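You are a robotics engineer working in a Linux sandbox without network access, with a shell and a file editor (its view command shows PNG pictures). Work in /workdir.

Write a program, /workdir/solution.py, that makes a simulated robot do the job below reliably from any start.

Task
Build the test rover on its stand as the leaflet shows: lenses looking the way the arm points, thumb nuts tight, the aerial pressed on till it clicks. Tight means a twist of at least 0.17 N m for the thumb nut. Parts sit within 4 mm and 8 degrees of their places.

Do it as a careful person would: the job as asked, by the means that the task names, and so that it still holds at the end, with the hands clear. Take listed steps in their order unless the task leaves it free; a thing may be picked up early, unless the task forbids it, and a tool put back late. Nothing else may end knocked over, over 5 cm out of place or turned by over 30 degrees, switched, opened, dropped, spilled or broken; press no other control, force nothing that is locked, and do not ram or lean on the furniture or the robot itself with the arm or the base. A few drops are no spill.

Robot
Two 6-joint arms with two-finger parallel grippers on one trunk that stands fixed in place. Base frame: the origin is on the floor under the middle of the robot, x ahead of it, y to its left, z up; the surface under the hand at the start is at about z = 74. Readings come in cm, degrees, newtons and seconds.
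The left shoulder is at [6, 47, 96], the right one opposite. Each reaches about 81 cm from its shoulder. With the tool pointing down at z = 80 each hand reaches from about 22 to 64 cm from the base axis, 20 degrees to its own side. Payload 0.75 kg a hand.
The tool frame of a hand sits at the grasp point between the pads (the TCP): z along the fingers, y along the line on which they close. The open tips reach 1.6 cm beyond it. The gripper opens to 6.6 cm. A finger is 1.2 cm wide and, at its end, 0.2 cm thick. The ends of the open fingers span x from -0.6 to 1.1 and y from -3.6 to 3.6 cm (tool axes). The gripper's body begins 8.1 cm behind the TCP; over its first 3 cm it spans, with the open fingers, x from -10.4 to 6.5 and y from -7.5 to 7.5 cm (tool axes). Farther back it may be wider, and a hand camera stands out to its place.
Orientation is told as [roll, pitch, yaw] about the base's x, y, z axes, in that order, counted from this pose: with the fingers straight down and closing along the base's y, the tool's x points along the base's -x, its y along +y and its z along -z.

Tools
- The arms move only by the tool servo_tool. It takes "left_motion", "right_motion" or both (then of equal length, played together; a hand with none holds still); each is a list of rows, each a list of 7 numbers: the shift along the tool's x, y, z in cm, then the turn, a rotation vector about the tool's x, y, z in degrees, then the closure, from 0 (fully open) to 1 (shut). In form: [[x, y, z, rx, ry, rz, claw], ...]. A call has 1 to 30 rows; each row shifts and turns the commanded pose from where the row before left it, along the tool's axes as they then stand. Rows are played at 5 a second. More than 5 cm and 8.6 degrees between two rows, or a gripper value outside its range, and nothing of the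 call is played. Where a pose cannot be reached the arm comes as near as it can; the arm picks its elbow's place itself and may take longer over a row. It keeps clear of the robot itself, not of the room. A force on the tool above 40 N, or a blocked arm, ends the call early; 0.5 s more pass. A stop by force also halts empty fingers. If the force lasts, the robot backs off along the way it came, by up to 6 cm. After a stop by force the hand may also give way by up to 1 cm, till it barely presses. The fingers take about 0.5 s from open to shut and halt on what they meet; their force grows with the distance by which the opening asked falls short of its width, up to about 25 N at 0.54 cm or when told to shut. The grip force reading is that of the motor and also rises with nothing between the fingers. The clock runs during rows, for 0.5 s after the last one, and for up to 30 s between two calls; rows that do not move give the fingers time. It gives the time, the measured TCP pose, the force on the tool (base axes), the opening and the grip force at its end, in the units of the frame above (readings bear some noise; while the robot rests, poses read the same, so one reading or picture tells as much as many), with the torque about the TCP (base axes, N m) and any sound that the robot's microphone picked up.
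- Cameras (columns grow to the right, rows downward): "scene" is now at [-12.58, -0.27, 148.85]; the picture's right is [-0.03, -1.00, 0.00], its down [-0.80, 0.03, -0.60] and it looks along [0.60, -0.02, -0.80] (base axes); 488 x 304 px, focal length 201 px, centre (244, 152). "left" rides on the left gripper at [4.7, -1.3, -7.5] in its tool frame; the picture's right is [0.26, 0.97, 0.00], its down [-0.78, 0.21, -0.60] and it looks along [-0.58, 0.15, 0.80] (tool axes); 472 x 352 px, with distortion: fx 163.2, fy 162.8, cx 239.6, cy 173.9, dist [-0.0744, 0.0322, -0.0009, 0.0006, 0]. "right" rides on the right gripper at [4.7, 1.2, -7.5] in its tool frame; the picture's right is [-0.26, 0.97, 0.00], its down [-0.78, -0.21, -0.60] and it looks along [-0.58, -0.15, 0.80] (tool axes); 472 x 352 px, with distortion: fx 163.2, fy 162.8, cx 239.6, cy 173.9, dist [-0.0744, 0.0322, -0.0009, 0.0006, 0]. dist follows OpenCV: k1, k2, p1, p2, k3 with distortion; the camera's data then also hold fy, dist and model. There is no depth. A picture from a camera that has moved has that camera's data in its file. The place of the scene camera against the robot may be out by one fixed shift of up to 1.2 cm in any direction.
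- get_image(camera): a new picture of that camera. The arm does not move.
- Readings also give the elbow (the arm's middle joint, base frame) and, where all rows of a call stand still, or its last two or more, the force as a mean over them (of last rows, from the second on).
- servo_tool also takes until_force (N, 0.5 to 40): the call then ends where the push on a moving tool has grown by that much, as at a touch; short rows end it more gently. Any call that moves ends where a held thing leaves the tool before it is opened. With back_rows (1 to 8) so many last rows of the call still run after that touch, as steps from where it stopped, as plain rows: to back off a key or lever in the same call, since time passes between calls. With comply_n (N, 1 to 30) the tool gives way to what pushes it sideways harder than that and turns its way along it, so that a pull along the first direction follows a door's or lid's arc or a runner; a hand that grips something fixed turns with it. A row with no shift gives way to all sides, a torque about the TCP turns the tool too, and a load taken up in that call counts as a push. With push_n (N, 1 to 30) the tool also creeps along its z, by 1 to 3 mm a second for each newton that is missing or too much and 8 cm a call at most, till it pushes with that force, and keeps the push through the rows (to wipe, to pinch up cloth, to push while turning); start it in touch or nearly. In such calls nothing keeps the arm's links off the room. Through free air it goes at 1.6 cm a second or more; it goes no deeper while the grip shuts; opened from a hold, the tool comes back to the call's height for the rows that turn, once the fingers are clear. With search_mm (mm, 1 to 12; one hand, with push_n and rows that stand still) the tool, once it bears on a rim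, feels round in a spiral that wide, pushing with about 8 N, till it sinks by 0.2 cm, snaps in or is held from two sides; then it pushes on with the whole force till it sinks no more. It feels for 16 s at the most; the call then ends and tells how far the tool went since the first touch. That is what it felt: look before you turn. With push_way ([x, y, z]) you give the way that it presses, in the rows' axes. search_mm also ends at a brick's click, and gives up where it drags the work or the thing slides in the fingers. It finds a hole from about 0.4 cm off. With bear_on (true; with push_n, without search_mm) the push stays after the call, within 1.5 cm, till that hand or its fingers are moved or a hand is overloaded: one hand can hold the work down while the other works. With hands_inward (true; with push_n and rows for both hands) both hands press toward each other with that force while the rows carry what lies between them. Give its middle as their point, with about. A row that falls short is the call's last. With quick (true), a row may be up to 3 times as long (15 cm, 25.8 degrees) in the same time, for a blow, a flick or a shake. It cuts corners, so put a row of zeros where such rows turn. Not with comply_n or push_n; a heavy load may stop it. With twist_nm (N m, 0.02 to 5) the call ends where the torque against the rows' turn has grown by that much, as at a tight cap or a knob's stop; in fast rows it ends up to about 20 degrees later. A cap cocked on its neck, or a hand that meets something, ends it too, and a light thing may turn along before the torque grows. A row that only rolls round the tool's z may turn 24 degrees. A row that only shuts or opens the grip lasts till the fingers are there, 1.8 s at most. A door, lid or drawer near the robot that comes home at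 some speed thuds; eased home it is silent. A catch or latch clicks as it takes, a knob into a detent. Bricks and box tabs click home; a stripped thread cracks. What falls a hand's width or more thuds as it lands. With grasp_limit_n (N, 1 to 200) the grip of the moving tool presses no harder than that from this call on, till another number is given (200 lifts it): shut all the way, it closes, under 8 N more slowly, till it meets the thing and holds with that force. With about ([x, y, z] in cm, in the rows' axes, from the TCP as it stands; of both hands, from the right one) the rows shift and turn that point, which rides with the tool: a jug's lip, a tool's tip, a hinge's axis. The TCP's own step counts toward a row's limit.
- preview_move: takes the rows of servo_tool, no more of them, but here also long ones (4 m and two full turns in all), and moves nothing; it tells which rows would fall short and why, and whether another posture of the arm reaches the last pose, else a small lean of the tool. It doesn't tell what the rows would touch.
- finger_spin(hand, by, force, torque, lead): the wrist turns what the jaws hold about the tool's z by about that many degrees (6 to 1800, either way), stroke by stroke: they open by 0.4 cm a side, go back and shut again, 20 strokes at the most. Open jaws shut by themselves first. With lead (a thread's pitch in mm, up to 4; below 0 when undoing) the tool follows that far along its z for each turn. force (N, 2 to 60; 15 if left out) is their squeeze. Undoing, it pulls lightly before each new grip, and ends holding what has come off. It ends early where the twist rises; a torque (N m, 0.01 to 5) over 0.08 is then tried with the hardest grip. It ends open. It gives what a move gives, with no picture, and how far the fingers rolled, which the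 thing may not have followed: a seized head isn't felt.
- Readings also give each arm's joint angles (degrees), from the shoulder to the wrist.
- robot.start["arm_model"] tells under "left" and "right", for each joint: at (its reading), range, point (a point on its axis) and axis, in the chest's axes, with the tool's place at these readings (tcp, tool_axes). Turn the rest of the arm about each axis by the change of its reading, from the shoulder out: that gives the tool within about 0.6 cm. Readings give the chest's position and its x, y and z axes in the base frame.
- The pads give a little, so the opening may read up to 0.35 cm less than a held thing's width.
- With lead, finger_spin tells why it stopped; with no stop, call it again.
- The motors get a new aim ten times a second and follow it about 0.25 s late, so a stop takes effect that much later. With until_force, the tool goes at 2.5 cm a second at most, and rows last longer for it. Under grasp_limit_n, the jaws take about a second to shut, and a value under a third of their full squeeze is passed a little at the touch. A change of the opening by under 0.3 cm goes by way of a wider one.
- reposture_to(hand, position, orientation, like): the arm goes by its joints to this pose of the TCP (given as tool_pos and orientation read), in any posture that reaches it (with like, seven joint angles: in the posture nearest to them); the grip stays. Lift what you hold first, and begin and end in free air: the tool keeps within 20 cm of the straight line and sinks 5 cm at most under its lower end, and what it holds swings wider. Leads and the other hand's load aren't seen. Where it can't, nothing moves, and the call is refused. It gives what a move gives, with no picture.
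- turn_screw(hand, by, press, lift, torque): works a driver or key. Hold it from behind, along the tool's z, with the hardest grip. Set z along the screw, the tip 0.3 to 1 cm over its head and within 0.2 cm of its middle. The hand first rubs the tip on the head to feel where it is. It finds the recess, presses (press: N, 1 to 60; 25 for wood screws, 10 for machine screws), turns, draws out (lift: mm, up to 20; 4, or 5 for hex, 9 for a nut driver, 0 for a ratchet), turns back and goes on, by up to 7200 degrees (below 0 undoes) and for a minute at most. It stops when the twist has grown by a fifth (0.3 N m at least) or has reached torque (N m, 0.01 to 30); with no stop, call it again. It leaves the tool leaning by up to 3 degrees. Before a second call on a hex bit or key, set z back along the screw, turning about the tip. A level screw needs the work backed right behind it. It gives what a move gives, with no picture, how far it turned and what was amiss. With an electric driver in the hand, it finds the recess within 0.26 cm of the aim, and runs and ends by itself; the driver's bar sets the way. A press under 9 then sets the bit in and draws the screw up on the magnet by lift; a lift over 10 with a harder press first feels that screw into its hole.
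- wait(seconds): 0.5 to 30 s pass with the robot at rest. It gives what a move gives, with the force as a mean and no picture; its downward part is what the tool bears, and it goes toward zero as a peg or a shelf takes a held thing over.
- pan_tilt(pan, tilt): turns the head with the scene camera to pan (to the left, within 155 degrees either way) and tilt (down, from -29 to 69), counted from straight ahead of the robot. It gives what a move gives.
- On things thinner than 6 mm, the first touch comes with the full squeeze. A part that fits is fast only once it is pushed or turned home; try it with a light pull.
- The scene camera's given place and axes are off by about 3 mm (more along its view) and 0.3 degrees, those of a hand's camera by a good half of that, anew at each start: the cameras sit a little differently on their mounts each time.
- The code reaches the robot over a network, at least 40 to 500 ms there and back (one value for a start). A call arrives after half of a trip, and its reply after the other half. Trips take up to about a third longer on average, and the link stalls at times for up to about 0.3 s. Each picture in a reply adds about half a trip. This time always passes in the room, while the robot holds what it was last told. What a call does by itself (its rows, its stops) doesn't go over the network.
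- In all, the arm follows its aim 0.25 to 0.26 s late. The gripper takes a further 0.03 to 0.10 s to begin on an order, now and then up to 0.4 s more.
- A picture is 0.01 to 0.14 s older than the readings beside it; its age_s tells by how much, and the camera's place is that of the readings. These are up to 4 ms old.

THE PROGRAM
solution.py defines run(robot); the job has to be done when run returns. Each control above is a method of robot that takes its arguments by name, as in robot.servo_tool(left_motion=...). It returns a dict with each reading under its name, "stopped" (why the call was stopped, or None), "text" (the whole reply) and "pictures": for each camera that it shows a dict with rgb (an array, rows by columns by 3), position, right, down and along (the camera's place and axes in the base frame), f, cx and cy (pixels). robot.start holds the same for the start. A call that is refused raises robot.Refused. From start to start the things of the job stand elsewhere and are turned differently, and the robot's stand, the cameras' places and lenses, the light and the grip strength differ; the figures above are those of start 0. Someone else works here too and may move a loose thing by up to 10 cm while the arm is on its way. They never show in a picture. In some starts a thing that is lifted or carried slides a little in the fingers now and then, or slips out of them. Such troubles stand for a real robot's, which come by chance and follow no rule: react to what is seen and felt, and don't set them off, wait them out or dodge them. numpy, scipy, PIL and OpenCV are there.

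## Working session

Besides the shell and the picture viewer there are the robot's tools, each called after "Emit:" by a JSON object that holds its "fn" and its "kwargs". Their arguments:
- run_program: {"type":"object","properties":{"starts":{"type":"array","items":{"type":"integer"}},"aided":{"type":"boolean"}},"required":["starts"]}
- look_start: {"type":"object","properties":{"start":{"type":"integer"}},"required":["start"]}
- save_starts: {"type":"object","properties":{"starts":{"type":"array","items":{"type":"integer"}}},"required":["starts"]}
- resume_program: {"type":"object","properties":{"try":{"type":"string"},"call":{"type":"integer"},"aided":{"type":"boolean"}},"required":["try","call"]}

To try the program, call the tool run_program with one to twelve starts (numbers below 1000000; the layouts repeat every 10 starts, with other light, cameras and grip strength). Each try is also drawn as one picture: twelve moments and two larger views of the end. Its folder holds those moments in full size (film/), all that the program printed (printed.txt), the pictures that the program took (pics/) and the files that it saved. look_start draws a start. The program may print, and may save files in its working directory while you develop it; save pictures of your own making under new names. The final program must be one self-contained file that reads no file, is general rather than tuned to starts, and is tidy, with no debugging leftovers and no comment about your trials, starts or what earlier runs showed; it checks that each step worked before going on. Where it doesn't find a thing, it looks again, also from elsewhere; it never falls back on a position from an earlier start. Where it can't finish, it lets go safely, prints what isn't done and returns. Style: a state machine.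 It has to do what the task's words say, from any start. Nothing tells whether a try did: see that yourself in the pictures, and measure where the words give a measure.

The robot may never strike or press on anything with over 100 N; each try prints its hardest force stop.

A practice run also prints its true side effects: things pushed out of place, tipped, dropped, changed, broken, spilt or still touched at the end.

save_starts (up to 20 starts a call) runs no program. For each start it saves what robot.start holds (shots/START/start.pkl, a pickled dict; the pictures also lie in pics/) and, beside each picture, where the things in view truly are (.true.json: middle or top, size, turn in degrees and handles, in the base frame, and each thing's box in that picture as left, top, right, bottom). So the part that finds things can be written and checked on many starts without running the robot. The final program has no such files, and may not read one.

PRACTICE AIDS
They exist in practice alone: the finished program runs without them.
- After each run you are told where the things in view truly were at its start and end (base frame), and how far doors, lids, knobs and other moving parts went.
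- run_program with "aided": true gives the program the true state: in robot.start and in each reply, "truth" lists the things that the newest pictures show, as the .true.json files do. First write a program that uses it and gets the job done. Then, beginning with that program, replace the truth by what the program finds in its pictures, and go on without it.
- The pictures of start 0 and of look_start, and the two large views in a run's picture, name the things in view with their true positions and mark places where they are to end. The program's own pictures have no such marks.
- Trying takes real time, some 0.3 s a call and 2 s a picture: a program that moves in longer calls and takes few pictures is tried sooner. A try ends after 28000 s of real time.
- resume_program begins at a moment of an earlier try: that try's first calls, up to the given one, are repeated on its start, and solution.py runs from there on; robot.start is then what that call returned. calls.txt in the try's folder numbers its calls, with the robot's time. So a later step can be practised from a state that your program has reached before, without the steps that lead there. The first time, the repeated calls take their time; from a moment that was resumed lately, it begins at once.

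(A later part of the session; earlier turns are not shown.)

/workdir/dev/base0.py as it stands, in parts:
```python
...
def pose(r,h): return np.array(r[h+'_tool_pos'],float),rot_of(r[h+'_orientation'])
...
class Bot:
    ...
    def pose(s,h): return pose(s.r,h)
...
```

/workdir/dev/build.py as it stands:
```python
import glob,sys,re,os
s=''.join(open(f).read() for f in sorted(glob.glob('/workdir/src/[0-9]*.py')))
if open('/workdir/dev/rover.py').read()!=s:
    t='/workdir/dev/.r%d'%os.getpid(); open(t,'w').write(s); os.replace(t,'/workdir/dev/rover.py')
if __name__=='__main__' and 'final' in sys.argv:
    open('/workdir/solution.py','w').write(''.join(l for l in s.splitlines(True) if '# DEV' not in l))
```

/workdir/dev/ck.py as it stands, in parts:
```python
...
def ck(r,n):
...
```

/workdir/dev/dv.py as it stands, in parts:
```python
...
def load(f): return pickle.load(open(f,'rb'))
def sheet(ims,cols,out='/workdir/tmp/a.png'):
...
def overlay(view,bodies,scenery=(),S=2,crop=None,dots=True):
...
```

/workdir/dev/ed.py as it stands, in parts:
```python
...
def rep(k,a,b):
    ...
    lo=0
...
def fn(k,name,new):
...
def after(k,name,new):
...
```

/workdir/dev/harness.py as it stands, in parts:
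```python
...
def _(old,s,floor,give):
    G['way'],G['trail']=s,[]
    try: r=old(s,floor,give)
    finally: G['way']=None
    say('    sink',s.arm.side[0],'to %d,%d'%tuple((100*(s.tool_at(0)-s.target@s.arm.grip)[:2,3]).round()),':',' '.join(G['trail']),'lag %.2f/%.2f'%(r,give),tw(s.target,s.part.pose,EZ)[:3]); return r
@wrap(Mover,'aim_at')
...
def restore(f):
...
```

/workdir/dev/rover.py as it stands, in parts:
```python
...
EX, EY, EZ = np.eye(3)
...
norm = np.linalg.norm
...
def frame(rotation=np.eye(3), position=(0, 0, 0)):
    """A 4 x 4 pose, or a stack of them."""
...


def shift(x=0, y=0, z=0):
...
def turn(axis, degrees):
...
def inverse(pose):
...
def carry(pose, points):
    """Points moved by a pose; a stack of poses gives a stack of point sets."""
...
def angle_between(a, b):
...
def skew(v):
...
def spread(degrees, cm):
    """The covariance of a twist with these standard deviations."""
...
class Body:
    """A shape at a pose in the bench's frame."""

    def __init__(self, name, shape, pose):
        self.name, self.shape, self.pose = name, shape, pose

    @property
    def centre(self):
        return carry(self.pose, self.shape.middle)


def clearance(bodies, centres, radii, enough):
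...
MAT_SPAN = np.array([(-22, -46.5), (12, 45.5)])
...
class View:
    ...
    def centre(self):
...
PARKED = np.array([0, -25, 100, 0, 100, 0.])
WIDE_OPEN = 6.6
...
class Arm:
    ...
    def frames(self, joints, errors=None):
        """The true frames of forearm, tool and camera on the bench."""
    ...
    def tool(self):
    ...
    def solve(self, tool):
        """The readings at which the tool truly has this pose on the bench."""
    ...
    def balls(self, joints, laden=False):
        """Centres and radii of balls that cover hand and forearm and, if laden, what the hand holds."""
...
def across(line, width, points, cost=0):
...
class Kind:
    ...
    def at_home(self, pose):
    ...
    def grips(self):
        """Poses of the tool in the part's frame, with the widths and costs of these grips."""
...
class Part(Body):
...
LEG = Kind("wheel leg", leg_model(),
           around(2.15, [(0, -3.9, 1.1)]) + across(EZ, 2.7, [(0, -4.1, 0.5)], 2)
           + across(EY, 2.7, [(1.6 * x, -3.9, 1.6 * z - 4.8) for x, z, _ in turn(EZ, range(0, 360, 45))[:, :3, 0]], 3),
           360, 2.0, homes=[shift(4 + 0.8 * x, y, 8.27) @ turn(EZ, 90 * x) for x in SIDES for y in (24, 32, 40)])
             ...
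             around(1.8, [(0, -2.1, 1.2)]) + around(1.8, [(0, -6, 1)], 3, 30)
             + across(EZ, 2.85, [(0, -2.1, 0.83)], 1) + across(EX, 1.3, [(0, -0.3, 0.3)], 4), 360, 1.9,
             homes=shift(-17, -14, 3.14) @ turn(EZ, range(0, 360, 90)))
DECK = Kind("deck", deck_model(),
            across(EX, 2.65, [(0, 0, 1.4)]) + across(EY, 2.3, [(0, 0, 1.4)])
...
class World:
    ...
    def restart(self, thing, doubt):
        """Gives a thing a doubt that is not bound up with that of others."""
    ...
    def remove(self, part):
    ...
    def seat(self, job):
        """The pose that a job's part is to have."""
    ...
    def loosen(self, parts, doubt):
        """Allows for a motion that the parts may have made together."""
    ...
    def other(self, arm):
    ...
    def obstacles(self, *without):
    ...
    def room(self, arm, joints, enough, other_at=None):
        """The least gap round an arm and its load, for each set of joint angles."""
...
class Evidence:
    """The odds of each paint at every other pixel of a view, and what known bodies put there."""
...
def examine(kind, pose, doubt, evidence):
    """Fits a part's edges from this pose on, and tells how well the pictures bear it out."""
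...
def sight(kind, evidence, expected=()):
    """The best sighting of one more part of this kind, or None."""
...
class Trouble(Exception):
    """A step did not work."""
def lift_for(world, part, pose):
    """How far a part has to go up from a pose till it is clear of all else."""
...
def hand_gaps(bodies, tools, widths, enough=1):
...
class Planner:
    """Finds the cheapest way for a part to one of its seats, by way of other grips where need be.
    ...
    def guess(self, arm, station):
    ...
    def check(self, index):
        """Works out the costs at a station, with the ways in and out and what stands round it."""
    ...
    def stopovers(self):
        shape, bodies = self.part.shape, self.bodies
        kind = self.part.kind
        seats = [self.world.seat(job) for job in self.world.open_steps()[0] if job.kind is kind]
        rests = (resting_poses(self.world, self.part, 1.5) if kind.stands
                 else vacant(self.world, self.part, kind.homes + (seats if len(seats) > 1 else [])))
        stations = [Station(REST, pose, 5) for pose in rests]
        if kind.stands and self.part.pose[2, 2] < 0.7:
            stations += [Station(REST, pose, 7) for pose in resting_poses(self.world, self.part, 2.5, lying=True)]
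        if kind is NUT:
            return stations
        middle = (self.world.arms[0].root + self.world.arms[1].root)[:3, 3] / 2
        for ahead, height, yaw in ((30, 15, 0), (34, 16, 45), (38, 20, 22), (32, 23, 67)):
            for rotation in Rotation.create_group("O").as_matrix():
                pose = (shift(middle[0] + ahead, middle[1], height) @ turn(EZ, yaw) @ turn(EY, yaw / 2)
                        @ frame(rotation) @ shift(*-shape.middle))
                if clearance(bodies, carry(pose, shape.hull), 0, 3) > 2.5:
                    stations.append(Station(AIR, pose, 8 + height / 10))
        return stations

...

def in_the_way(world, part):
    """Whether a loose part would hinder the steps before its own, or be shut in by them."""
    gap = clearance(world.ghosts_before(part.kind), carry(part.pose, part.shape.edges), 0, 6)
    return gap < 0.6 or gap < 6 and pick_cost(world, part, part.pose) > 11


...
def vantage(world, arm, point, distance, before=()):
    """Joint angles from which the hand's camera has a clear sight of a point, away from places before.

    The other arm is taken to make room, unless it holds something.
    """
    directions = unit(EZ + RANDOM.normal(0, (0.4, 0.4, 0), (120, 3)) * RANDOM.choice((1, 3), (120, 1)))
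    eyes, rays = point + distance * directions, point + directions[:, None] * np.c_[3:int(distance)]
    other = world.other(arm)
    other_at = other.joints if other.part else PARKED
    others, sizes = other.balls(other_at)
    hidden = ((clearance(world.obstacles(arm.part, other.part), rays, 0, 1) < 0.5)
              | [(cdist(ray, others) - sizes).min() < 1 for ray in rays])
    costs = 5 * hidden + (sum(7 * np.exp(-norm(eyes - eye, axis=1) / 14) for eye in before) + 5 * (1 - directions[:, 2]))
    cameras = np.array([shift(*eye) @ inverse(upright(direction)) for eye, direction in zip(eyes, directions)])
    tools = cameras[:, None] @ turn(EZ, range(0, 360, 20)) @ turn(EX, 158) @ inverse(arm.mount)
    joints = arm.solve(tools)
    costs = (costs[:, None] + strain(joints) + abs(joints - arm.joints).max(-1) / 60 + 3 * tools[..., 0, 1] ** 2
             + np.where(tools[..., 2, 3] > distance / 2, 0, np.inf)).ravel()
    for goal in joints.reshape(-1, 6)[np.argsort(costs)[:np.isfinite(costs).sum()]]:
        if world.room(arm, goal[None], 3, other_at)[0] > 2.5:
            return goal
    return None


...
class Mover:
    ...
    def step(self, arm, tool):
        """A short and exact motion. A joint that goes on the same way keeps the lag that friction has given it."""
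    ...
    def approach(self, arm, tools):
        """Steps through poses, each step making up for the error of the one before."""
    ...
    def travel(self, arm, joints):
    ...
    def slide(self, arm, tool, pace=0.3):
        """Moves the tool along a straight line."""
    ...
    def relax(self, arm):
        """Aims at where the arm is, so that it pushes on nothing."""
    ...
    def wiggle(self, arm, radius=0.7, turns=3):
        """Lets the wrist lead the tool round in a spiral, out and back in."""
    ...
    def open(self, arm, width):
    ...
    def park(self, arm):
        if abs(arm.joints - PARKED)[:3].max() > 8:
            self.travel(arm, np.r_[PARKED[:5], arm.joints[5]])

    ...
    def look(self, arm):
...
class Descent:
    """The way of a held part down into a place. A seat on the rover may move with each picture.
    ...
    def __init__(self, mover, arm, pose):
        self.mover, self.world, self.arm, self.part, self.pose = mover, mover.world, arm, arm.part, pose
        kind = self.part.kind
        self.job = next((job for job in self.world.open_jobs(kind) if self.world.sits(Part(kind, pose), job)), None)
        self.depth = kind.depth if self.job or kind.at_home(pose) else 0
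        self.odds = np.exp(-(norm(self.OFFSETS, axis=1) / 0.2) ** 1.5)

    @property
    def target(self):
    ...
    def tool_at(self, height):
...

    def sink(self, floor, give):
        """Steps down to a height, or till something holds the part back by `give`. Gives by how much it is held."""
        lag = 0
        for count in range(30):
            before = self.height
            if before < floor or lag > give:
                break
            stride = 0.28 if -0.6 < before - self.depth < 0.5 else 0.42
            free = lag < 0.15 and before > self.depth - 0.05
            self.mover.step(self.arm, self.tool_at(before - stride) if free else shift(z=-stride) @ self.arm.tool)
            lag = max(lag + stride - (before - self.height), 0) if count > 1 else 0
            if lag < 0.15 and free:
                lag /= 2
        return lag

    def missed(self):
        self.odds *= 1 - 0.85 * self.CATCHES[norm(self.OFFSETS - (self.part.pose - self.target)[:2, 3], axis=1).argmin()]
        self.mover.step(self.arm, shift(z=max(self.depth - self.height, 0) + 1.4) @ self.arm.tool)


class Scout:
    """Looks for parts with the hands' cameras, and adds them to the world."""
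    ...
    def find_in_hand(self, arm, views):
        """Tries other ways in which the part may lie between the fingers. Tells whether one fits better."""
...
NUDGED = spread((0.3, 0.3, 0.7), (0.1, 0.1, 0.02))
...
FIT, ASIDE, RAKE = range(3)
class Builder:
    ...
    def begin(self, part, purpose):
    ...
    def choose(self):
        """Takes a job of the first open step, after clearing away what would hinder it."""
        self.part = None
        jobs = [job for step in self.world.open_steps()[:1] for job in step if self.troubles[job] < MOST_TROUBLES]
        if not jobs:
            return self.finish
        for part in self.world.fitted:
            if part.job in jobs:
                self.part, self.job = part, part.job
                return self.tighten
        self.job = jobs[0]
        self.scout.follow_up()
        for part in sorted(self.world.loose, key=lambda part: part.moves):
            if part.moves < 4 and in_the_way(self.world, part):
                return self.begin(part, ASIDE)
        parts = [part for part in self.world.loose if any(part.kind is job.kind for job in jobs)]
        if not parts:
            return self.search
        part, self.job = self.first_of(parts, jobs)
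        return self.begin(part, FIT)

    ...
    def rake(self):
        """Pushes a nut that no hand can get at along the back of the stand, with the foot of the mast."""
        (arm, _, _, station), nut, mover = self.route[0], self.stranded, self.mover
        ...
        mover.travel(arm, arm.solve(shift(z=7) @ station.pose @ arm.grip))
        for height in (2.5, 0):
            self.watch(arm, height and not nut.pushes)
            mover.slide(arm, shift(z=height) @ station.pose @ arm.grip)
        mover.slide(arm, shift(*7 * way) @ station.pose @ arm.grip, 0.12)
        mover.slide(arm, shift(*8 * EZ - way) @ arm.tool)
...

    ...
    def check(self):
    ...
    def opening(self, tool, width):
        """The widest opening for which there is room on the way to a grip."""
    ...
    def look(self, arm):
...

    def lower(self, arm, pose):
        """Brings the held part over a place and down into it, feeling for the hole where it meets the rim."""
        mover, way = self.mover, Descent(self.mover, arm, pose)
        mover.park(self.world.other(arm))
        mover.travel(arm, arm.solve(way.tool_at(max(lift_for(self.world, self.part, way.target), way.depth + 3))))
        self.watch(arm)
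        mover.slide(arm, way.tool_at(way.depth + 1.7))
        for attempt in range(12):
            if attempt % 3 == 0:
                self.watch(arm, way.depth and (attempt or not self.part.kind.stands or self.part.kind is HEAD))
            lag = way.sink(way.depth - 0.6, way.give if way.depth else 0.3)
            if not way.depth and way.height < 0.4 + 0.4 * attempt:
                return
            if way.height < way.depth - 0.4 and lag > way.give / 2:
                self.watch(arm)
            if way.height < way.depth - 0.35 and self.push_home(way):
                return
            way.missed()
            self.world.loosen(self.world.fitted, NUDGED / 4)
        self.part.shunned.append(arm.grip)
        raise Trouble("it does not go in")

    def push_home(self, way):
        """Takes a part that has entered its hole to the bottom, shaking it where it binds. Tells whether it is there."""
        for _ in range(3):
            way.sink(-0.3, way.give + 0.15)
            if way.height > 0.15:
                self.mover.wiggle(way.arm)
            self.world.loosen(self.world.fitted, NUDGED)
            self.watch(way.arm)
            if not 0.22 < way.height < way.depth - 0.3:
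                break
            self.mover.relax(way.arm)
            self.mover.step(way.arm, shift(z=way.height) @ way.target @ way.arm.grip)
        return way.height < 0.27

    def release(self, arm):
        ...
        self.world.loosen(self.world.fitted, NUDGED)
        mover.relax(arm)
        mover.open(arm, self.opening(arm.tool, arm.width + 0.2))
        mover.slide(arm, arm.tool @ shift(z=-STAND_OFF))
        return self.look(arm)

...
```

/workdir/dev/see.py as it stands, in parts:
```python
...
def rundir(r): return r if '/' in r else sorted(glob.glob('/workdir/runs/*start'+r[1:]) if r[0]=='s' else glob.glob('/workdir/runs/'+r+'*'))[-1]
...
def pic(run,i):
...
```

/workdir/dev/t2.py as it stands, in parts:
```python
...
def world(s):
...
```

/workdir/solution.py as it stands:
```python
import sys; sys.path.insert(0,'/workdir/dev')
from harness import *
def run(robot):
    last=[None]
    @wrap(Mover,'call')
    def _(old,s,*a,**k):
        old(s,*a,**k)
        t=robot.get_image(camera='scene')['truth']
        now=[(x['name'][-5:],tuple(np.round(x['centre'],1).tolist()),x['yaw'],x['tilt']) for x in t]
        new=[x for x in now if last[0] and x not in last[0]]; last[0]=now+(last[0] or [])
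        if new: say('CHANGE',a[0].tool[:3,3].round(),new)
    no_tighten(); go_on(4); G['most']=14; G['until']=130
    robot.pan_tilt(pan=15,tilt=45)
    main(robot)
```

```bash
cd /workdir/dev; cat > /tmp/e.py <<'E'
from ed import *
fn('75','Descent.sink','''
    def sink(self, floor, give):
        """Steps down to a height, or till something holds the part back by `give`."""
        for _ in range(30):
            before = self.height
            if before < floor or self.lag > give:
                break
            stride = 0.28 if -0.6 < before - self.depth < 0.5 else 0.42
            free = self.lag < 0.15 and before > self.depth - 0.05
            self.mover.step(self.arm, self.tool_at(before - stride) if free else shift(z=-stride) @ self.arm.tool)
            self.lag = max(self.lag + stride - (before - self.height), 0) * self.under_way
            self.under_way = True
            if self.lag < 0.15 and free:
                self.lag /= 2

    def ease(self, tool):
        """Takes the push off by going to this pose."""
        self.mover.relax(self.arm)
        self.mover.step(self.arm, tool)
        self.lag, self.under_way = 0, False
''')
rep('75','self.mover.step(self.arm, shift(z=max(self.depth - self.height, 0) + 1.4) @ self.arm.tool)','self.ease(shift(z=max(self.depth - self.height, 0) + 1.2) @ self.arm.tool)')
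rep('75','''0.2) ** 1.5)
''','''0.2) ** 1.5)
        self.lag, self.under_way = 0, False
''')
rep('75','''        if abs(arm.joints - PARKED)[:3].max() > 8:
''','''        if not arm.parked:
''')
after('50','Arm.tool','''
    @property
    def parked(self):
        return abs(self.joints - PARKED)[:3].max() < 8
''')
fn('80','Builder.watch','''
    def post_lookout(self, arm):
        """Brings the other hand to where its camera sees the held part from another side."""
        for distance in (16, 19, 23, 28):
            if self.scout.face(self.part.pose[:3, 3], distance, [arm.frames(arm.joints)[2][:3, 3]], [self.world.other(arm)]):
                break

    def watch(self, arm, pushed=False):
        """Looks at what the hand holds, which may have slid or swung in the fingers. A lookout looks too."""
        before, eyes = arm.grip, [eye for eye in (arm, self.world.other(arm)) if eye is arm or not eye.parked]
        self.world.loosen([self.part], arm.slack(4 if pushed else 1.5, 0.25))
        seen = [contour for contour in map(self.mover.look, eyes) if contour and contour.backing(self.part)[1] > 10]
        if seen and self.backing(*seen) < 0.68 and self.scout.find_in_hand(arm, seen):
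            self.world.restart(self.part, arm.slack())
            seen = list(map(self.mover.look, eyes))
        self.part.proven |= self.backing(*seen) > 0.75
        if angle_between(before, arm.grip) > 12:
            raise Trouble("it has turned in the fingers")
''')
fn('80','Builder.backing','''
    def backing(self, *contours):
        """How well pictures bear out the part's pose."""
        backings, counts = zip((0.6, 8), *(contour.backing(self.part) if contour else (0, 99) for contour in contours))
        return np.average(backings, weights=np.minimum(counts, 80))
''')
fn('50','Arm.slack','''
    def slack(self, swing=3, share=1.0):
        """The doubt of a held part's pose, in the tool's axes: it may slide, and swing about the pads."""
        gearing = np.eye(6)
        gearing[3:, :3] = skew((0.3, 0, 0.7) - carry(inverse(self.grip), self.part.shape.middle))
        return gearing @ (share * spread((2, 0, 3), (0.14, 0.07, 0.14)) + spread((0, swing, 0), 0)) @ gearing.T
''')
fn('80','Builder.lower','''
    def lower(self, arm, pose):
        """Brings the held part over a place and down into it, feeling for the hole where it meets the rim."""
        mover, way = self.mover, Descent(self.mover, arm, pose)
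        mover.park(self.world.other(arm))
        mover.travel(arm, arm.solve(way.tool_at(max(lift_for(self.world, self.part, way.target), way.depth + 3))))
        self.watch(arm)
        if way.height > way.depth + 3.5:
            mover.slide(arm, way.tool_at(way.depth + 2.8))
        mover.approach(arm, [way.tool_at(way.depth + height) for height in (2.2, 1.6)])
        if way.depth:
            self.post_lookout(arm)
        self.watch(arm)
        for attempt in range(12):
            way.sink(way.depth - 0.6, way.give if way.depth else 0.3)
            if not way.depth and way.height < 0.4 + 0.4 * attempt:
                return
            self.world.loosen(self.world.fitted, NUDGED / 4)
            self.watch(arm, way.lag > 0.15)
            if way.height < way.depth - 0.35 and self.push_home(way):
                return
            way.missed()
        self.part.shunned.append(arm.grip)
        raise Trouble("it does not go in")
''')
fn('80','Builder.push_home','''
    def push_home(self, way):
        """Takes a part that has entered its hole to the bottom, shaking it where it binds. Tells whether it is there."""
        for _ in range(3):
            way.sink(-0.3, way.give + 0.15)
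            if way.height > 0.15:
                self.mover.wiggle(way.arm)
            self.world.loosen(self.world.fitted, NUDGED)
            self.watch(way.arm, True)
            if not 0.22 < way.height < way.depth - 0.3:
                break
            way.ease(shift(z=way.height) @ way.target @ way.arm.grip)
        return way.height < 0.27
''')
rep('80','''        mover.relax(arm)
        mover.open(arm, self.opening(arm.tool''','''        mover.relax(arm)
        mover.park(self.world.other(arm))
        mover.open(arm, self.opening(arm.tool''')
rep('80','''        for height in (2.5, 0):
            self.watch(arm, height and not nut.pushes)
            mover.slide(arm, shift(z=height) @ station.pose @ arm.grip)
''','''        if not nut.pushes:
            self.post_lookout(arm)
        for height in (2.5, 0):
            self.watch(arm)
            mover.park(self.world.other(arm))
            mover.slide(arm, shift(z=height + 0.5) @ station.pose @ arm.grip)
        mover.approach(arm, [station.pose @ arm.grip] * 2)
''')
fn('78','Scout.view','''
    def face(self, point, distance, before, arms):
        """Turns a hand's camera on a point, away from the places before. Gives the arm, or None."""
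        def effort(arm):
            return norm(arm.root[:3, 3] - point) + 0.3 * norm(arm.tool[:3, 3] - point)

        for arm in sorted(arms, key=effort):
            goal = vantage(self.world, arm, point, distance, before)
            if goal is not None:
                if not self.world.other(arm).part:
                    self.mover.park(self.world.other(arm))
                self.mover.travel(arm, goal)
                if not arm.part:
                    self.mover.open(arm, WIDE_OPEN)
                return arm
        return None

    def view(self, point, distance, before=()):
        """A list with the contour of one new view of a point, or an empty one."""
        arm = self.face(point, distance, [contour.view.centre for contour in before], self.world.arms)
        return list(filter(None, [arm and self.mover.look(arm)]))
''')
rep('70','''        if world.room(arm, goal[None], 3, other_at)[0] > 2.5:
''','''        if all(world.room(arm, goal[None], 3, joints)[0] > 2.5 for joints in postures):
''')
rep('70','''    other_at = other.joints if other.part else PARKED
    others, sizes = other.balls(other_at)
''','''    postures = [other.joints, other.solve(shift(z=-3.5) @ other.tool)] if other.part else [PARKED]
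    others, sizes = other.balls(postures[0])
''')
rep('70','The other arm is taken to make room, unless it holds something.','The other arm is taken to make room, unless it holds something, which it may lower.')
rep('harness',"'lag %.2f/%.2f'%(r,give)","'lag %.2f/%.2f'%(s.lag,give)")
rep('harness',"G['way'],G['trail']=s,[]","G['way'],G['trail']=s,['(%d)'%(100*s.height)]")
E
./py /tmp/e.py; ./py build.py; cat ck.py; ls ../runs/028_start101/ck_16[01]* ../runs/028_start103/ck_055*; cat > t4.py <<'E'
from ck import *
from dry import show
for run,n in (('028_start101',1609),('028_start103',552)):
    b=ck(run,(n,'plan')); w=b.world; p=b.part
    print(p.name,p.centre,p.pose[:3,:3],b.job[2:4])
    P=Planner(w,p,shift(z=b.job.kind.proud)@w.seat(b.job)@b.job.kind.twins)
    print('guess here',np.isfinite(P.costs[0]).sum(1)); P.check(0); print('here',np.isfinite(P.costs[0]).sum(1),(P.costs[0]+P.grip_costs).min(1))
    P.check(1); print('seat',np.isfinite(P.costs[1]).sum(1),(P.costs[1]+P.grip_costs).min(1))
    for q in w.loose:
        if norm(q.centre-p.centre)<12: print('  near',q.name,q.centre)
E
./py t4.py
```

```text
from see import *
import harness as H
def ck(r,n):
    f=sorted(f for f in glob.glob(rundir(r)+'/ck_%04d_%s*'%(n if isinstance(n,tuple) else (n,''))))[-1]; return H.restore(f)[0]
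def near(b,arm,q=None,width=None,k=3):
    c,r=arm.balls(arm.joints if q is None else q,width or arm.width); T=arm.frames(arm.joints if q is None else q)[1]; out=[]
    for o in b.world.obstacles():
        g=clearance([o],c[:,None],r[:,None],9); i=g.argmin(); out.append((round(float(g[i]),2),o.name,carry(inverse(T),c[i]).round(1).tolist(),carry(inverse(o.pose),c[i]).round(1).tolist()))
    return sorted(out)[:k]
../runs/028_start101/ck_1604_choose.pkl
../runs/028_start101/ck_1604_inspect.pkl
../runs/028_start101/ck_1609_choose.pkl
../runs/028_start101/ck_1609_inspect.pkl
../runs/028_start101/ck_1609_plan.pkl
../runs/028_start101/ck_1609_recover.pkl
../runs/028_start101/ck_1613_choose.pkl
../runs/028_start101/ck_1613_pick.pkl
../runs/028_start101/ck_1613_plan.pkl
../runs/028_start101/ck_1613_recover.pkl
../runs/028_start103/ck_0552_choose.pkl
../runs/028_start103/ck_0552_inspect.pkl
../runs/028_start103/ck_0552_plan.pkl
../runs/028_start103/ck_0552_recover.pkl
../runs/028_start103/ck_0558_choose.pkl
../runs/028_start103/ck_0558_inspect.pkl
../runs/028_start103/ck_0558_plan.pkl
../runs/028_start103/ck_0558_recover.pkl
thumb nut [ 9.04 14.28  0.9 ] [[-1.  0. -0.]
 [-0. -1. -0.]
 [-0. -0.  1.]] (8.6, 0)
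guess here [484   0]
here [0 0] [inf inf]
seat [ 56 468] [2.47 1.26]
  near wheel leg [ 8.84 17.77  2.21]
  near thumb nut [ 9.04 14.28  0.9 ]
coring arm [-20.84 -11.98   0.9 ] [[ 0.    0.59  0.81]
 [ 0.    0.81 -0.59]
 [-1.    0.   -0.  ]] (10.53, 0)
guess here [ 24 178]
here [0 0] [inf inf]
seat [  0 232] [ inf 0.32]
  near red aerial [-16.96  -7.98   4.04]
  near coring arm [-20.84 -11.98   0.9 ]
```

```bash
cd /workdir/dev; cat >> ck.py <<'E'
def why(w,p,k=8,pose=None):
    P=Planner(w,p); out=[]; pose=p.pose if pose is None else pose
    for side,arm in enumerate(w.arms):
        c=P.guess(arm,Station(HERE,pose,0))
        for g in np.flatnonzero(np.isfinite(c)):
            T=pose@P.grips[g]@frame(position=np.outer((0,-2,-4,-6),EZ)); gaps=[(round(float(hand_gaps([o],T,min(P.widths[g]+PLAY,6.6)).min()),2),o.name[:8]) for o in P.bodies]
            out.append((min(gaps),arm.side[0],'w',float(P.widths[g]),'tilt %.0f'%np.degrees(np.arccos(-T[0,2,2])),'roll %.2f'%T[0,2,1],P.grips[g][:3,3].round(1).tolist(),'%.1f+%.1f'%(c[g],P.grip_costs[g])))
    for o in sorted(out,reverse=True)[:k]: print('  ',*o)
E
cat > t4.py <<'E'
from ck import *
b=ck('028_start103',(552,'plan')); why(b.world,b.part,12)
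E
./py t4.py; ./l2 028s103 545 552 | grep look
```

```text
   (-0.53, 'holders_') r w 2.85 tilt 0 roll 0.00 [-1.2, -1.8, 0.8] 0.6+2.5
   (-0.63, 'holders_') r w 2.85 tilt 15 roll 0.00 [-1.2, -2.1, 0.8] 1.3+2.5
   (-0.68, 'table_mo') r w 1.8 tilt 61 roll 0.87 [-0.5, -6.9, 1.6] 7.4+4.5
   (-0.7, 'holders_') r w 2.85 tilt 15 roll 0.00 [-0.3, -1.9, 0.8] 1.5+4.0
   (-0.73, 'holders_') r w 2.85 tilt 0 roll 0.00 [-0.7, -1.8, 0.8] 0.6+4.5
   (-0.75, 'holders_') r w 2.85 tilt 15 roll 0.00 [-0.8, -2.0, 0.8] 1.4+1.5
   (-0.75, 'holders_') r w 2.85 tilt 0 roll 0.00 [-0.2, -1.8, 0.8] 0.6+4.0
   (-0.82, 'wheel le') r w 2.85 tilt 15 roll 0.00 [-1.1, -1.5, 0.8] 0.3+5.5
   (-0.88, 'wheel le') r w 2.85 tilt 15 roll 0.00 [-0.6, -1.6, 0.8] 0.3+4.5
   (-0.88, 'table_mo') r w 1.8 tilt 65 roll -0.87 [-0.6, -7.0, 1.3] 5.3+7.5
   (-1.29, 'table_mo') r w 1.8 tilt 65 roll 0.87 [-0.4, -6.8, 1.9] 4.2+7.5
   (-3.35, 'table_mo') l w 1.3 tilt 90 roll -1.00 [-0.0, 0.8, -0.3] 9.2+5.5
545 look 173 right .90 c.1 .08 1.00/44 m[1.2 -.1 -.7 -.07 -.02 -.01] e [.01 .01 .07] y-91/-91 t1/0
548 look 174 right .86 c.2 .07
550 look 175 right .78 c.2 .04
552 look 176 right .85 c.4 .24
```

```bash
cd /workdir/dev; ./py see.py 028_start103 174 175 176 c=8 at=-19,-12,1 N=440 n=3
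```

```text
(no output)
```

View /workdir/tmp/a.png

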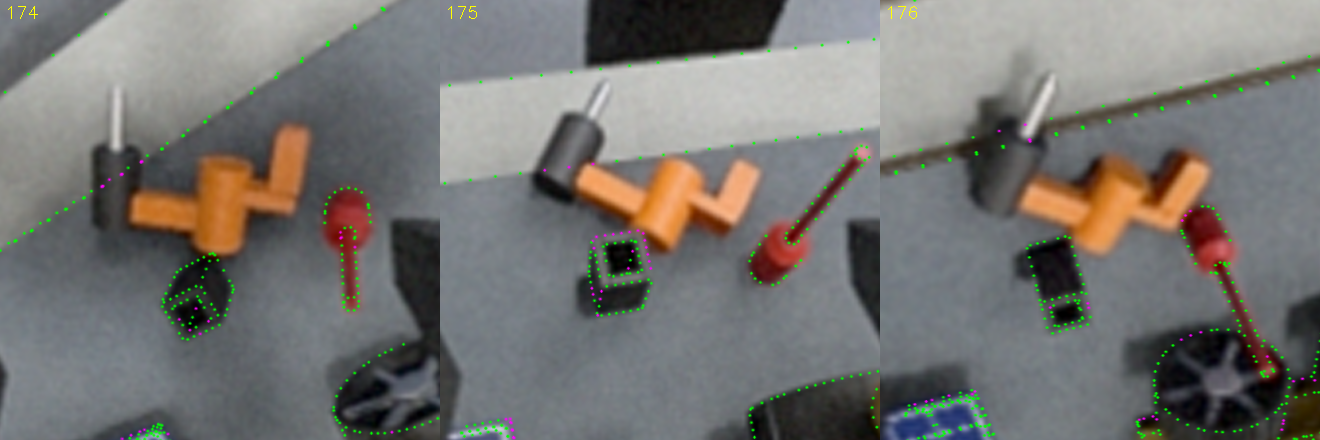

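```bash
cd /workdir/dev; cat > /tmp/e.py <<'E'
from ed import *
rep('55','''across(EX, 1.3, [(0, -0.3, 0.3)], 4), 360, 1.9,''','''across(EX, 1.3, [(0, -0.3, 0.3)], 4)
             + across(EZ, 0.93, [(0, -4.07, 1.28)], 1) + across(EY, 0.96, [(0, 0, -1.45)], 2)
             + across(EZ, 2.44, [(0, 0, -0.69)], 4), 360, 1.9,''')
rep('70','if kind.stands and self.part.pose[2, 2] < 0.7:','if self.part.pose[2, 2] < 0.7:')
after('70','in_the_way','''
def unsteady(world):
    """The legs that balance on their wheels, in the order in which to save them.

    A touch on the mat topples those that stand on it, and they fall worst near its edge.
    """
    def safety(leg):
        return leg.centre[2] + leg.shape.low[2] - leg.shape.middle[2] < -0.5, min(MAT_SPAN[1] - (leg.centre[0], abs(leg.centre[1])))

    return sorted((part for part in world.loose
                   if part.kind is LEG and part.pose[2, 2] > 0.98 and not LEG.at_home(part.pose) and not part.moves), key=safety)
''')
rep('80','''        for part in sorted(self.world.loose, key=lambda part: part.moves):
''','''        for part in unsteady(self.world):
            return self.begin(part, ASIDE)
        for part in sorted(self.world.loose, key=lambda part: part.moves):
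''')
E
./py /tmp/e.py; ./py build.py; (time ./py dry.py 0 1 2 3 4) 2>&1 | grep -v "^$\|user\|sys" > /tmp/d1 & ./py dry.py 5 6 7 8 9 > /tmp/d2 2>&1; wait; cat /tmp/d1 /tmp/d2
```

```text
0 *leg l22@0,39, *battery r22@-18,-44, *nut r33@-4,-44, *nut r30@-18,-28, chassis r30, leg l86^>r90^>l48^>r30(42), leg l80^>r90^>l48^>r37(44), leg r0, leg l45, leg l52, MISSING wheel leg, computer r8, battery r22, arm r75^>l83^>r37(30), deck r15, nut r22, nut r15, wing r22, wing r0, dish r30, aerial r15, mast r30, head r15
1 *leg l22@0,23, *dish r15@-17,0, *nut l27@2,16, chassis l23, leg l15_>r69^>l95^>r45(38), leg l52, leg l30, leg l38, leg l22, leg l22, battery r46^>l30(23), computer r38(15), arm l33^>r30(19), deck r41^>l95^>r60(40), nut l45, nut l15, wing r34^>l32^>r90^>l52(48), wing r38, aerial l15, mast l45, dish l30, head l53
2 *leg l38@0,23, *leg l15@0,39, *leg l22@0,31, *head l38@-10,20, RAKE mast r52 x3[ 10. -16.], chassis l45, leg l56^>r30^>l48^>r38(42), leg l94^>r90^>l37^>r45(44), leg l52, leg l45, leg l37, leg l22, battery r38, computer r22, arm r90^>l44^>r15(31), deck r30, TROUBLE thumb nut [-22.  20.   0.], TROUBLE thumb nut [-22.  20.   0.], nut r37, wing r30^>l90^>r45(29), wing r15, dish r45, aerial r23, mast r30, head l38_>r15
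3 *leg l22@0,23, *computer r15@-18,-26, *head r8@-18,-34, *nut r30@2,-20, chassis l15, leg l30^>r37(16), leg l45, leg l45, leg l38, leg l7, leg l22, battery r30, computer r15, arm l46^>r7(22), deck r30, nut l75, nut r15, wing r38, wing r15, dish l45, aerial l22, mast l37, head r22
4 *leg l38@-10,18, *computer r15@-18,-22, *arm r0@-10,-18, *head r0@-12,-40, *nut r22@-18,22, chassis r22, leg l44^>r53(26), leg l45^>r45_>r23(44), leg r52, leg r52, leg r45, leg r23, battery r15, computer r15, arm r0_>r90(27), deck r15, nut r15, nut r15, wing r30, wing r15, dish r15, aerial r15, mast r30, head r22
real	2m47.124s
5 *leg l38@7,32, *leg l37@0,23, *leg l22@0,31, *dish r15@-17,0, *nut r15@-18,-34, chassis r30, leg l80^>r90^>l48^>r37(44), leg l86^>r90^>l48^>r30(42), leg l52, leg r45, leg l45, MISSING wheel leg, battery r23, computer r8, arm r75^>l83^>r37(32), deck r15, nut r22, nut r15, wing r23, wing r0, aerial r15, mast r30, dish r30, head r22
6 *leg l22@0,39, *leg l23@0,31, *head r15@-18,-22, RAKE mast l45 x3[ 10. -17.], *nut l27@-8,20, chassis l15, leg l48^>r37(16), leg l45, leg l38, leg l15, leg l30, leg l22, battery r30, computer r22, arm r75^>l44^>r15(33), deck r30, nut l15, nut r22, wing r38, wing r15, dish r45, aerial l22, mast l38, head r22
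7 *leg r23@-8,18, *arm r15@-18,-34, chassis r45, leg l94^>r90^>l48^>r37(43), leg l86^>r90^>l48^>r30(42), leg l87^>r75^>l52_>r23(40), leg l52, leg l45, leg r22, battery r23, computer r15, arm r90^>l83^>r37(30), deck r15, nut l52, nut r15, wing r22, wing r0, dish r30, aerial r15, mast r30, head r15
8 *leg l22@0,39, *leg l23@7,40, *battery r22@-18,-42, *dish r15@-17,-1, chassis l15, leg l45_>r45(18), leg l45, leg l38, leg l22, leg l22, leg l30, computer r15, battery r30, arm r90^>l46^>r8(36), deck r30, nut l30, MISSING thumb nut, wing r38, wing r15, aerial l15, mast l37, dish l30, head l23_>l53
9 *leg l23@7,24, *head l23@-8,22, chassis l45, leg l102^>r90^>l37^>r45(44), leg l56^>r30^>l48^>r38(42), leg l52, leg l45, leg l37, leg l22, battery r38, computer r22, arm r22, deck r30, nut l15_>r15, nut l30, wing r30^>l90^>r45(30), wing r22, dish r45, mast r30, aerial r30, head l38_>r15
```

```bash
cd /workdir/dev; ./lg 028s102 0 9999 150 | grep -E "admit thumb|no way" | head; ./lg 028s103 0 9999 150 | grep -E "admit thumb" | head -4; ls ../runs/028_start102/ck*plan* | tail -30 | tr '\n' ' ' | sed 's/..\/runs\/028_start102\/ck_//g'
```

```text
26 admit thumb nut [9.2 2.3 .9] .92 up 1.00
26 admit thumb nut [-23.1 20. 0.] .82 up -.95
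94 admit thumb nut [9.1 2.3 .9] .81 up 1.00
119 admit thumb nut [9.5 -4. .9] .91 est-true [32.58 -24.07 .68] yaw 7/83 tilt 0/50
130 admit thumb nut [9.6 -10.1 .9] .92 est-true [32.71 -30.24 .7] yaw 7/83 tilt 0/50
141 admit thumb nut [9.8 -16.7 .9] .90 est-true [32.94 -36.84 .68] yaw -0/83 tilt 0/50
152 admit thumb nut [10.2 -23.3 .9] .91 est-true [33.32 -43.42 .68] yaw 180/83 tilt 0/50
362 admit thumb nut [-23.2 20.1 -0.] .88 est-true [-.14 -0. -.24] yaw 145/83 tilt 179/50
26 admit thumb nut [-24.1 7.7 -0.] .95 up .01
26 admit thumb nut [10.7 -11. .9] .95 up 1.00
92 admit thumb nut [10.7 -10.9 .9] .96 up 1.00
627 admit thumb nut [-24.2 7.7 0.] .92 up .01
0630_plan.pkl 0663_plan.pkl 0672_plan.pkl 0702_plan.pkl 0711_plan.pkl 0739_plan.pkl 0749_plan.pkl 0782_plan.pkl 0792_plan.pkl 0821_plan.pkl 0830_plan.pkl 0861_plan.pkl 0870_plan.pkl 0915_plan.pkl 0926_plan.pkl 0939_plan.pkl 0973_plan.pkl 0985_plan.pkl 1017_plan.pkl 1026_plan.pkl 1055_plan.pkl 1064_plan.pkl 1100_plan.pkl 1110_plan.pkl 1112_plan.pkl 1126_plan.pkl 1138_plan.pkl 1143_plan.pkl 1156_plan.pkl 1168_plan.pkl 
```

```bash
cd /workdir/dev; ./l2 028s102 352 364 | grep look;  ./l2 028s103 620 628 | grep look; ./l2 028s102 1100 1200 "travel|PLAN|CHOOSE|RECOVER|look|sink|touch|settle" | head -20;  ./l2 028s103 627 700 "travel|PLAN|CHOOSE|RECOVER|look|sink|touch|settle" | head -20; grep -h -A12 '"thumb nut"' ../shots/2/pics/*.true.json | tr -d ' \n' | cut -c1-300
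```

```text
355 look 111 right .67 c.0 .06 .69/65 m[2.2 .1 -.2 .14 -.11 -.14] e [-.05 .25 .07] y44/-42 t3/0
358 look 112 left .71 c.1 .05
360 look 113 left .73 c.1 .12
362 look 114 left .77 c.1 .06
364 look 115 left .80 c.1 .11
620 look 200 right .88 c.1 .03 .93/293 m[-.2 .1 0. -.03 -.04 .05] e [.11 .06 .01] y-91/-91 t0/0
623 look 201 left .92 c.3 .12
625 look 202 left .94 c.2 .06
627 look 203 left .83 c.2 .17
1100 admit wheel leg [7.4 -9.2 4.6] .83 e [.01 .02 -.23] y89/90 t9/9
1100 route 7.1 (0.0s) [('right', 2.15, 'SEAT', 'tilt 37')]
1100 PICK wheel leg (0, 5.53)
1104 slide r err [0. -.5 .5 .04 .2 .24] F[-7 -4 0] 
1106 slide r err [-.1 .2 -.1 .09 .02 .26] F[-7 -3 1] 
1109 slide r err [-.2 .2 -.3 .04 -.09 -.68] F[1 0 -5] 
1110 route 6.0 (0.0s) [('right', 2.08, 'SEAT', 'tilt 38')]
1110 FIT wheel leg (0, 5.53)
1111 TEXT ['right hand out of reach, approached as far as the arm can: row 4 (row 4: joint 2 at its end (1 is at the shoulder); short by .8 
1112 route 25.1 (0.4s) [('right', 2.08, 'AIR', 'tilt 54'), ('left', 2.7, 'AIR', 'tilt 90'), ('right', 2.15, 'SEAT', 'tilt 45')]
1112 HAND_OVER wheel leg (0, 5.53)
1115 in_hand False [0. 0. 0. 0. 0. 0.] [.55 .59 .21 .56 .23]
1119 slide l err [-.1 .1 0. 0. -.11 .03] F[-3 3 0] 
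1121 slide l err [.4 -.1 0. -.06 .05 -.04] F[-2 2 1] 
1124 slide r err [.1 -.5 .1 .07 .05 .09] F[4 4 -3] 
1126 in_hand False [0. 0. 0. 0. 0. 0.] [.78 .51 .27 .16 .15]
1126 route 10.9 (0.4s) [('left', 2.73, 'AIR', 'tilt 92'), ('right', 2.15, 'SEAT', 'tilt 45')]
1126 HAND_OVER wheel leg (0, 5.53)
1128 in_hand False [0. 0. 0. 0. 0. 0.] [.8 .47 .27 .15 .08]
1131 slide r err [0. -.5 -.1 .13 .23 -.11] F[-3 -4 1] 
627 admit thumb nut [-24.2 7.7 0.] .92 up .01
627 route 7.5 (1.2s) [('left', 2.45, 'SEAT', 'tilt 83')]
627 PICK thumb nut (-8.6, 0)
631 slide l err [-.4 .1 -.2 -.11 -.03 -.18] F[-1 4 2] 
633 slide l err [.3 .2 .1 -.11 .15 -.12] F[0 -1 2] 
635 slide l err [.4 .3 .2 -.03 .06 -.15] F[0 1 -4] 
636 route 4.0 (1.0s) [('left', 2.35, 'SEAT', 'tilt 83')]
636 FIT thumb nut (-8.6, 0)
639 slide l err [-.1 -.3 -.3 -.17 .03 .15] F[-4 3 3] seat[-.1 -.3 0. -.18 .03 3.06]
641 slide l err [-.2 0. .3 .15 .05 -.07] F[-3 2 2] seat[-.2 0. -0. .15 .05 1.8]
645 slide l err [-.2 -.5 .1 .12 -.13 .42] F[-5 2 5] seat[-.2 -.5 0. .12 -.13 1.23]
646 wiggle (0.3,) F[-2 1 1] seat[-0. -.6 0. .11 -.19 1.01]
647 slide l err [0. -.4 -0. .09 -.13 .57] F[0 -1 4] seat[0. -.4 0. .09 -.13 .83]
648 press 2 F[0 -3 6] seat[-.2 -.3 0. .1 -.18 .54]
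649 CHECK thumb nut (-8.6, 0)
652 slide l err [.2 -0. .4 .25 .04 .06] F[4 -2 -4] seat[.4 .7 0. .02 -.15 .52]
653 SEATED? thumb nut [-.2 -.2 0. .07 -.22 .51]
653 TIGHTEN thumb nut (-8.6, 0)
653 (tighten skipped)
653 INSPECT thumb nut (8.6, 0)
```

```bash
cd /workdir/dev; ./py see.py 028_start102 112 113 114 5 028_start103:201 202 203 c=3.5 at=-23.2,20.1,0 N=340 n=4; cp ../tmp/a.png /tmp/b.png; ./py see.py 028_start102 112 113 114 3 c=3.5 at=-23.2,20.1,0 N=340 n=4 d=0; ./py -c "
import json,glob
for f in sorted(glob.glob('/workdir/shots/*/pics/*.true.json')):
    for t in json.load(open(f))['things']:
        if t['name']=='thumb nut': print(f.split('/')[3],t)
"|cut -c1-250
```

```text
(no output)
```

View /workdir/tmp/a.png

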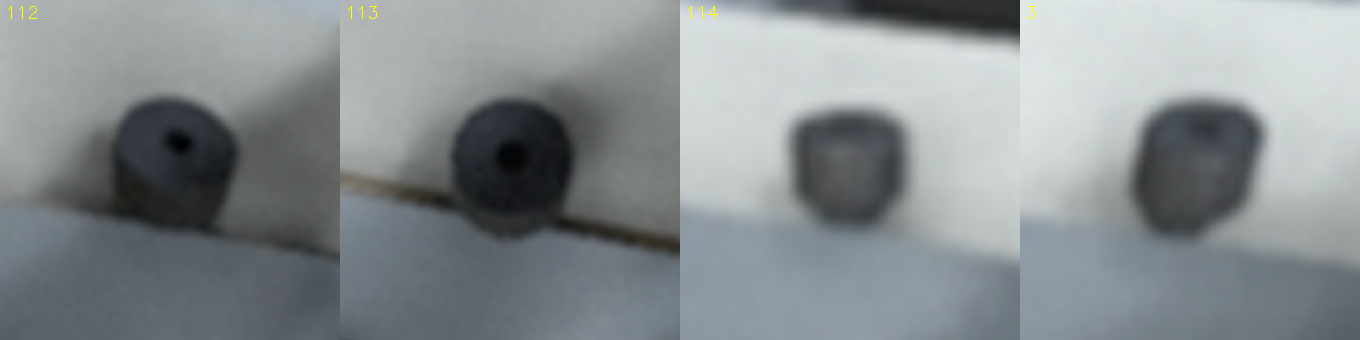

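```bash
cd /workdir/dev; ./py ed.py likely_poses at_rest; cat ins.py; cat > t4.py <<'E'
from ck import *
b=ck('028_start102',(362,'')); w=b.world; nut=[p for p in w.parts if p.kind is NUT and p.centre[0]<-20][0]; w.remove(nut)
ev=[Evidence(pic(rundir('028_start102'),i)[0],w.obstacles()) for i in (112,113,114)]
c=np.array([-23.06,20.1,.24])
for t,y in [(180,0),(0,0),(50,180),(40,180),(60,180),(50,160),(50,200),(90,180),(130,0)]:
    s=examine(NUT,shift(*c)@turn(EZ,y)@turn(EY,t)@shift(*-NUT.shape.middle),LOOSE,ev); print(t,y,'%.0f %.2f'%(s.score,s.backing),s.sure,s.pose[:3,2],carry(s.pose,NUT.shape.middle))
for i in range(2):
    t=time.time(); s=sight(NUT,ev,[nut.pose]); print('%.0f %.2f'%(s.score,s.backing),s.pose[:3,2],time.time()-t)
E
./py t4.py
```

```text
def likely_poses(kind, seeds, evidence):
    """The poses that explain the colours best, from seeds that are improved in rounds."""
    shape = kind.shape

    def scores(poses):
        corners = carry(poses, shape.hull[:25])
        gaps = (corners[..., 2] - ground_under(corners)).min(1)
        total = sum(each.quick_scores(shape, poses) for each in evidence)
        return total - abs(total) * np.interp(gaps, (-2, -0.3, 0.3, 1.5, 12), (1, 0, 0, 0.1, 0.2))

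    if not len(seeds):
        return seeds
    poses = seeds[np.argsort(-scores(seeds))[:600]]
    for size, count in ((1, 24), (0.8, 20), (0.6, 16), (0.5, 12), (0.35, 10), (0.25, 8), (0.15, 8)):
        poses = distinct(kind, poses, count)
        twists = size * RANDOM.normal(0, (0.12, 0.12, 0.25, 0.6, 0.6, 0.3), (len(poses), 50, 6))
        twists[:, 0], twists[:, :20, (0, 1, 5)] = 0, 0
        centres = frame(position=carry(poses, shape.middle))[:, None]
        tries = centres @ screw(twists) @ inverse(centres) @ poses[:, None]
        merits = scores(tries.reshape(-1, 4, 4)).reshape(len(poses), -1)
        poses = tries[range(len(poses)), merits.argmax(1)][np.argsort(-merits.max(1))]
    return distinct(kind, poses, 4)
def at_rest(kind, pose):
    """The pose near this one in which the part sits in its holder or lies flat, if there is one."""
    centre = carry(pose, kind.shape.middle)
    for home in kind.homes:
        homes = home @ kind.twins
        if norm(carry(home, kind.shape.middle) - centre) < 1 and angle_between(homes, pose).min() < 47:
            return homes[angle_between(homes, pose).argmin()]
    beds, chances = kind.shape.beds
    ups = beds[:, 2, :3] @ pose[:3, :3].T
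    for up in ups[(chances > 0.02) & (ups[:, 2] > 0.96)]:
        flat = shift(*centre) @ upright(up) @ shift(*-centre) @ pose
        points = carry(flat, kind.shape.edges)
        lowest, levels = points[:, 2].min(), ground_under(points[points[:, 2] < points[:, 2].min() + 0.1])
        if abs(lowest - levels.max()) < 0.7 and np.mean(levels == levels.max()) > 0.5:
            return shift(z=levels.max() - lowest) @ flat
    return None
# ins.py name run... : insertion attempts
from harness import *
import re
def num(s): return np.array([float(x) for x in s.split()])
for run in sys.argv[2:]:
    d=sorted(glob.glob('/workdir/runs/%s*start%s'%tuple(run.split('s'))))[-1]; L=open(d+'/printed.txt').read().split('\n'); cur=None; pic=None
    for i,l in enumerate(L):
        m=re.match(r'\[(\d+) .*?\] +(.*)',l)
        if not m: continue
        n,t=m.groups()
        if re.match('[A-Z_]{3,} ',t) and not t.startswith(('TEXT','STOP')): cur=t
        if t.startswith('look') and 'moved' in t: pic=int(t.split()[1])
        if t.startswith('settle') and cur and re.match('(FIT|SET_DOWN) .*'+sys.argv[1],cur):
            side=t.split()[1]
            for k in range(pic,pic-6,-1):
                p=pickle.load(open(d+'/p%03d.pkl'%k,'rb'))
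                if p['side'][0]==side: break
            P=p['parts'][p['focus']][1]; g=inverse(P)@p['tool']; R=P[:3,:3]
            def e(l):
                v=num((re.search(r'seat\[(.*?)\]',l) or re.search(r'err \[(.*?)\]',l)).group(1)); return np.r_[(R.T@v[3:]*10).round(1)]
            rest=[x for x in L[i+1:i+12]]; k=next(j for j,x in enumerate(rest) if 'look' in x or j==10)
            res='PIVOT' if any('in_hand True' in x for x in rest[:k+2]) else 'ok' if not any('slide' in x and 'seat' in x and num(re.search(r'seat\[(.*?)\]',x).group(1))[5]>3 for x in rest[:k+3]) else 'back'
            print(run[4:],n,cur[:3],side,'line %2.0f'%np.degrees(np.arccos(abs(g[1,1]))),'z',g[:3,2].round(1),'at',carry(g,(.3,0,.7)).round(1),e(l),e(rest[0]),'W'*sum('wiggle' in x for x in rest[:k]),res)Traceback (most recent call last):
  File "/workdir/dev/t4.py", line 2, in <module>
    b=ck('028_start102',(362,'')); w=b.world; nut=[p for p in w.parts if p.kind is NUT and p.centre[0]<-20][0]; w.remove(nut)
  File "/workdir/dev/ck.py", line 4, in ck
    f=sorted(f for f in glob.glob(rundir(r)+'/ck_%04d_%s*'%(n if isinstance(n,tuple) else (n,''))))[-1]; return H.restore(f)[0]
      ~~~~~~~~~~~~~~~~~~~~~~~~~~~~~~~~~~~~~~~~~~~~~~~~~~~~~~~~~~~~~~~~~~~~~~~~~~~~~~~~~~~~~~~~~~~~~^^^^
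IndexError: list index out of range
```

```bash
cd /workdir/dev; cat > /tmp/e.py <<'E'
from ed import *
fn('ck','ck','''
def ck(r,n):
    n,k=n if isinstance(n,tuple) else (n,'')
    f=sorted(f for f in glob.glob(rundir(r)+'/ck_*_%s*'%k) if int(f.split('ck_')[-1][:4])<=n)[-1]; return H.restore(f)[0]
''')
E
./py /tmp/e.py; ./py t4.py
```

```text
180 0 1129 0.89 True [-0.07 -0.06 -1.  ] [-23.23  20.12   0.32]
0 0 521 0.78 False [-0.04  0.    1.  ] [-23.23  20.12  -0.13]
50 180 828 0.85 False [-0.76 -0.    0.65] [-23.03  20.11  -0.17]
40 180 811 0.84 False [-0.75  0.01  0.67] [-23.03  20.11  -0.21]
60 180 850 0.85 False [-0.78 -0.01  0.63] [-23.03  20.11  -0.13]
50 160 824 0.85 False [-0.75  0.04  0.66] [-23.04  20.1   -0.13]
50 200 833 0.86 False [-0.77 -0.07  0.64] [-23.04  20.14  -0.19]
90 180 867 0.71 True [-1.   -0.01 -0.  ] [-23.04  20.13  -0.06]
130 0 1164 0.85 True [ 0.8   0.01 -0.6 ] [-23.38  20.12   0.01]
1026 0.88 [ 0.   -0.01 -1.  ] 2.422508716583252
1044 0.84 [ 0.89 -0.14 -0.43] 1.8697876930236816
```

```bash
cd /workdir/dev; cat > t4.py <<'E'
from ck import *
b=ck('028_start102',(362,'')); w=b.world; nut=[p for p in w.parts if p.kind is NUT and p.centre[0]<-20][0]; w.remove(nut)
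vs=[pic(rundir('028_start102'),i)[0] for i in (112,113,114,115)]
ev=[Evidence(v,w.obstacles()) for v in vs[:3]]
c=np.array([-23.06,20.1,.24]); ims=[]
for t,y in [(50,180),(130,0)]:
    s=examine(NUT,shift(*c)@turn(EZ,y)@turn(EY,t)@shift(*-NUT.shape.middle),LOOSE,ev); print(DEV[-1])
    for v in vs: ims.append(overlay(v,w.fixed+[Part(NUT,s.pose)],S=5,crop=(c,3.5,340)))
print([v.centre for v in vs])
sheet(ims,4)
E
./py t4.py
```

```text
(np.float64(0.8477799492316748), np.float64(-1.9865425401698045), np.float64(1.309852829396399), np.float64(175.5120086669922))
(np.float64(0.845205449366654), np.float64(-0.6951481544808166), np.float64(2.5614645552961792), np.float64(121.76052856445312))
[array([-24.77,  18.52,  17.32]), array([-29.95,  20.84,  15.18]), array([-14.43,  29.27,  26.84]), array([-3.51, 22.6 , 25.89])]
```

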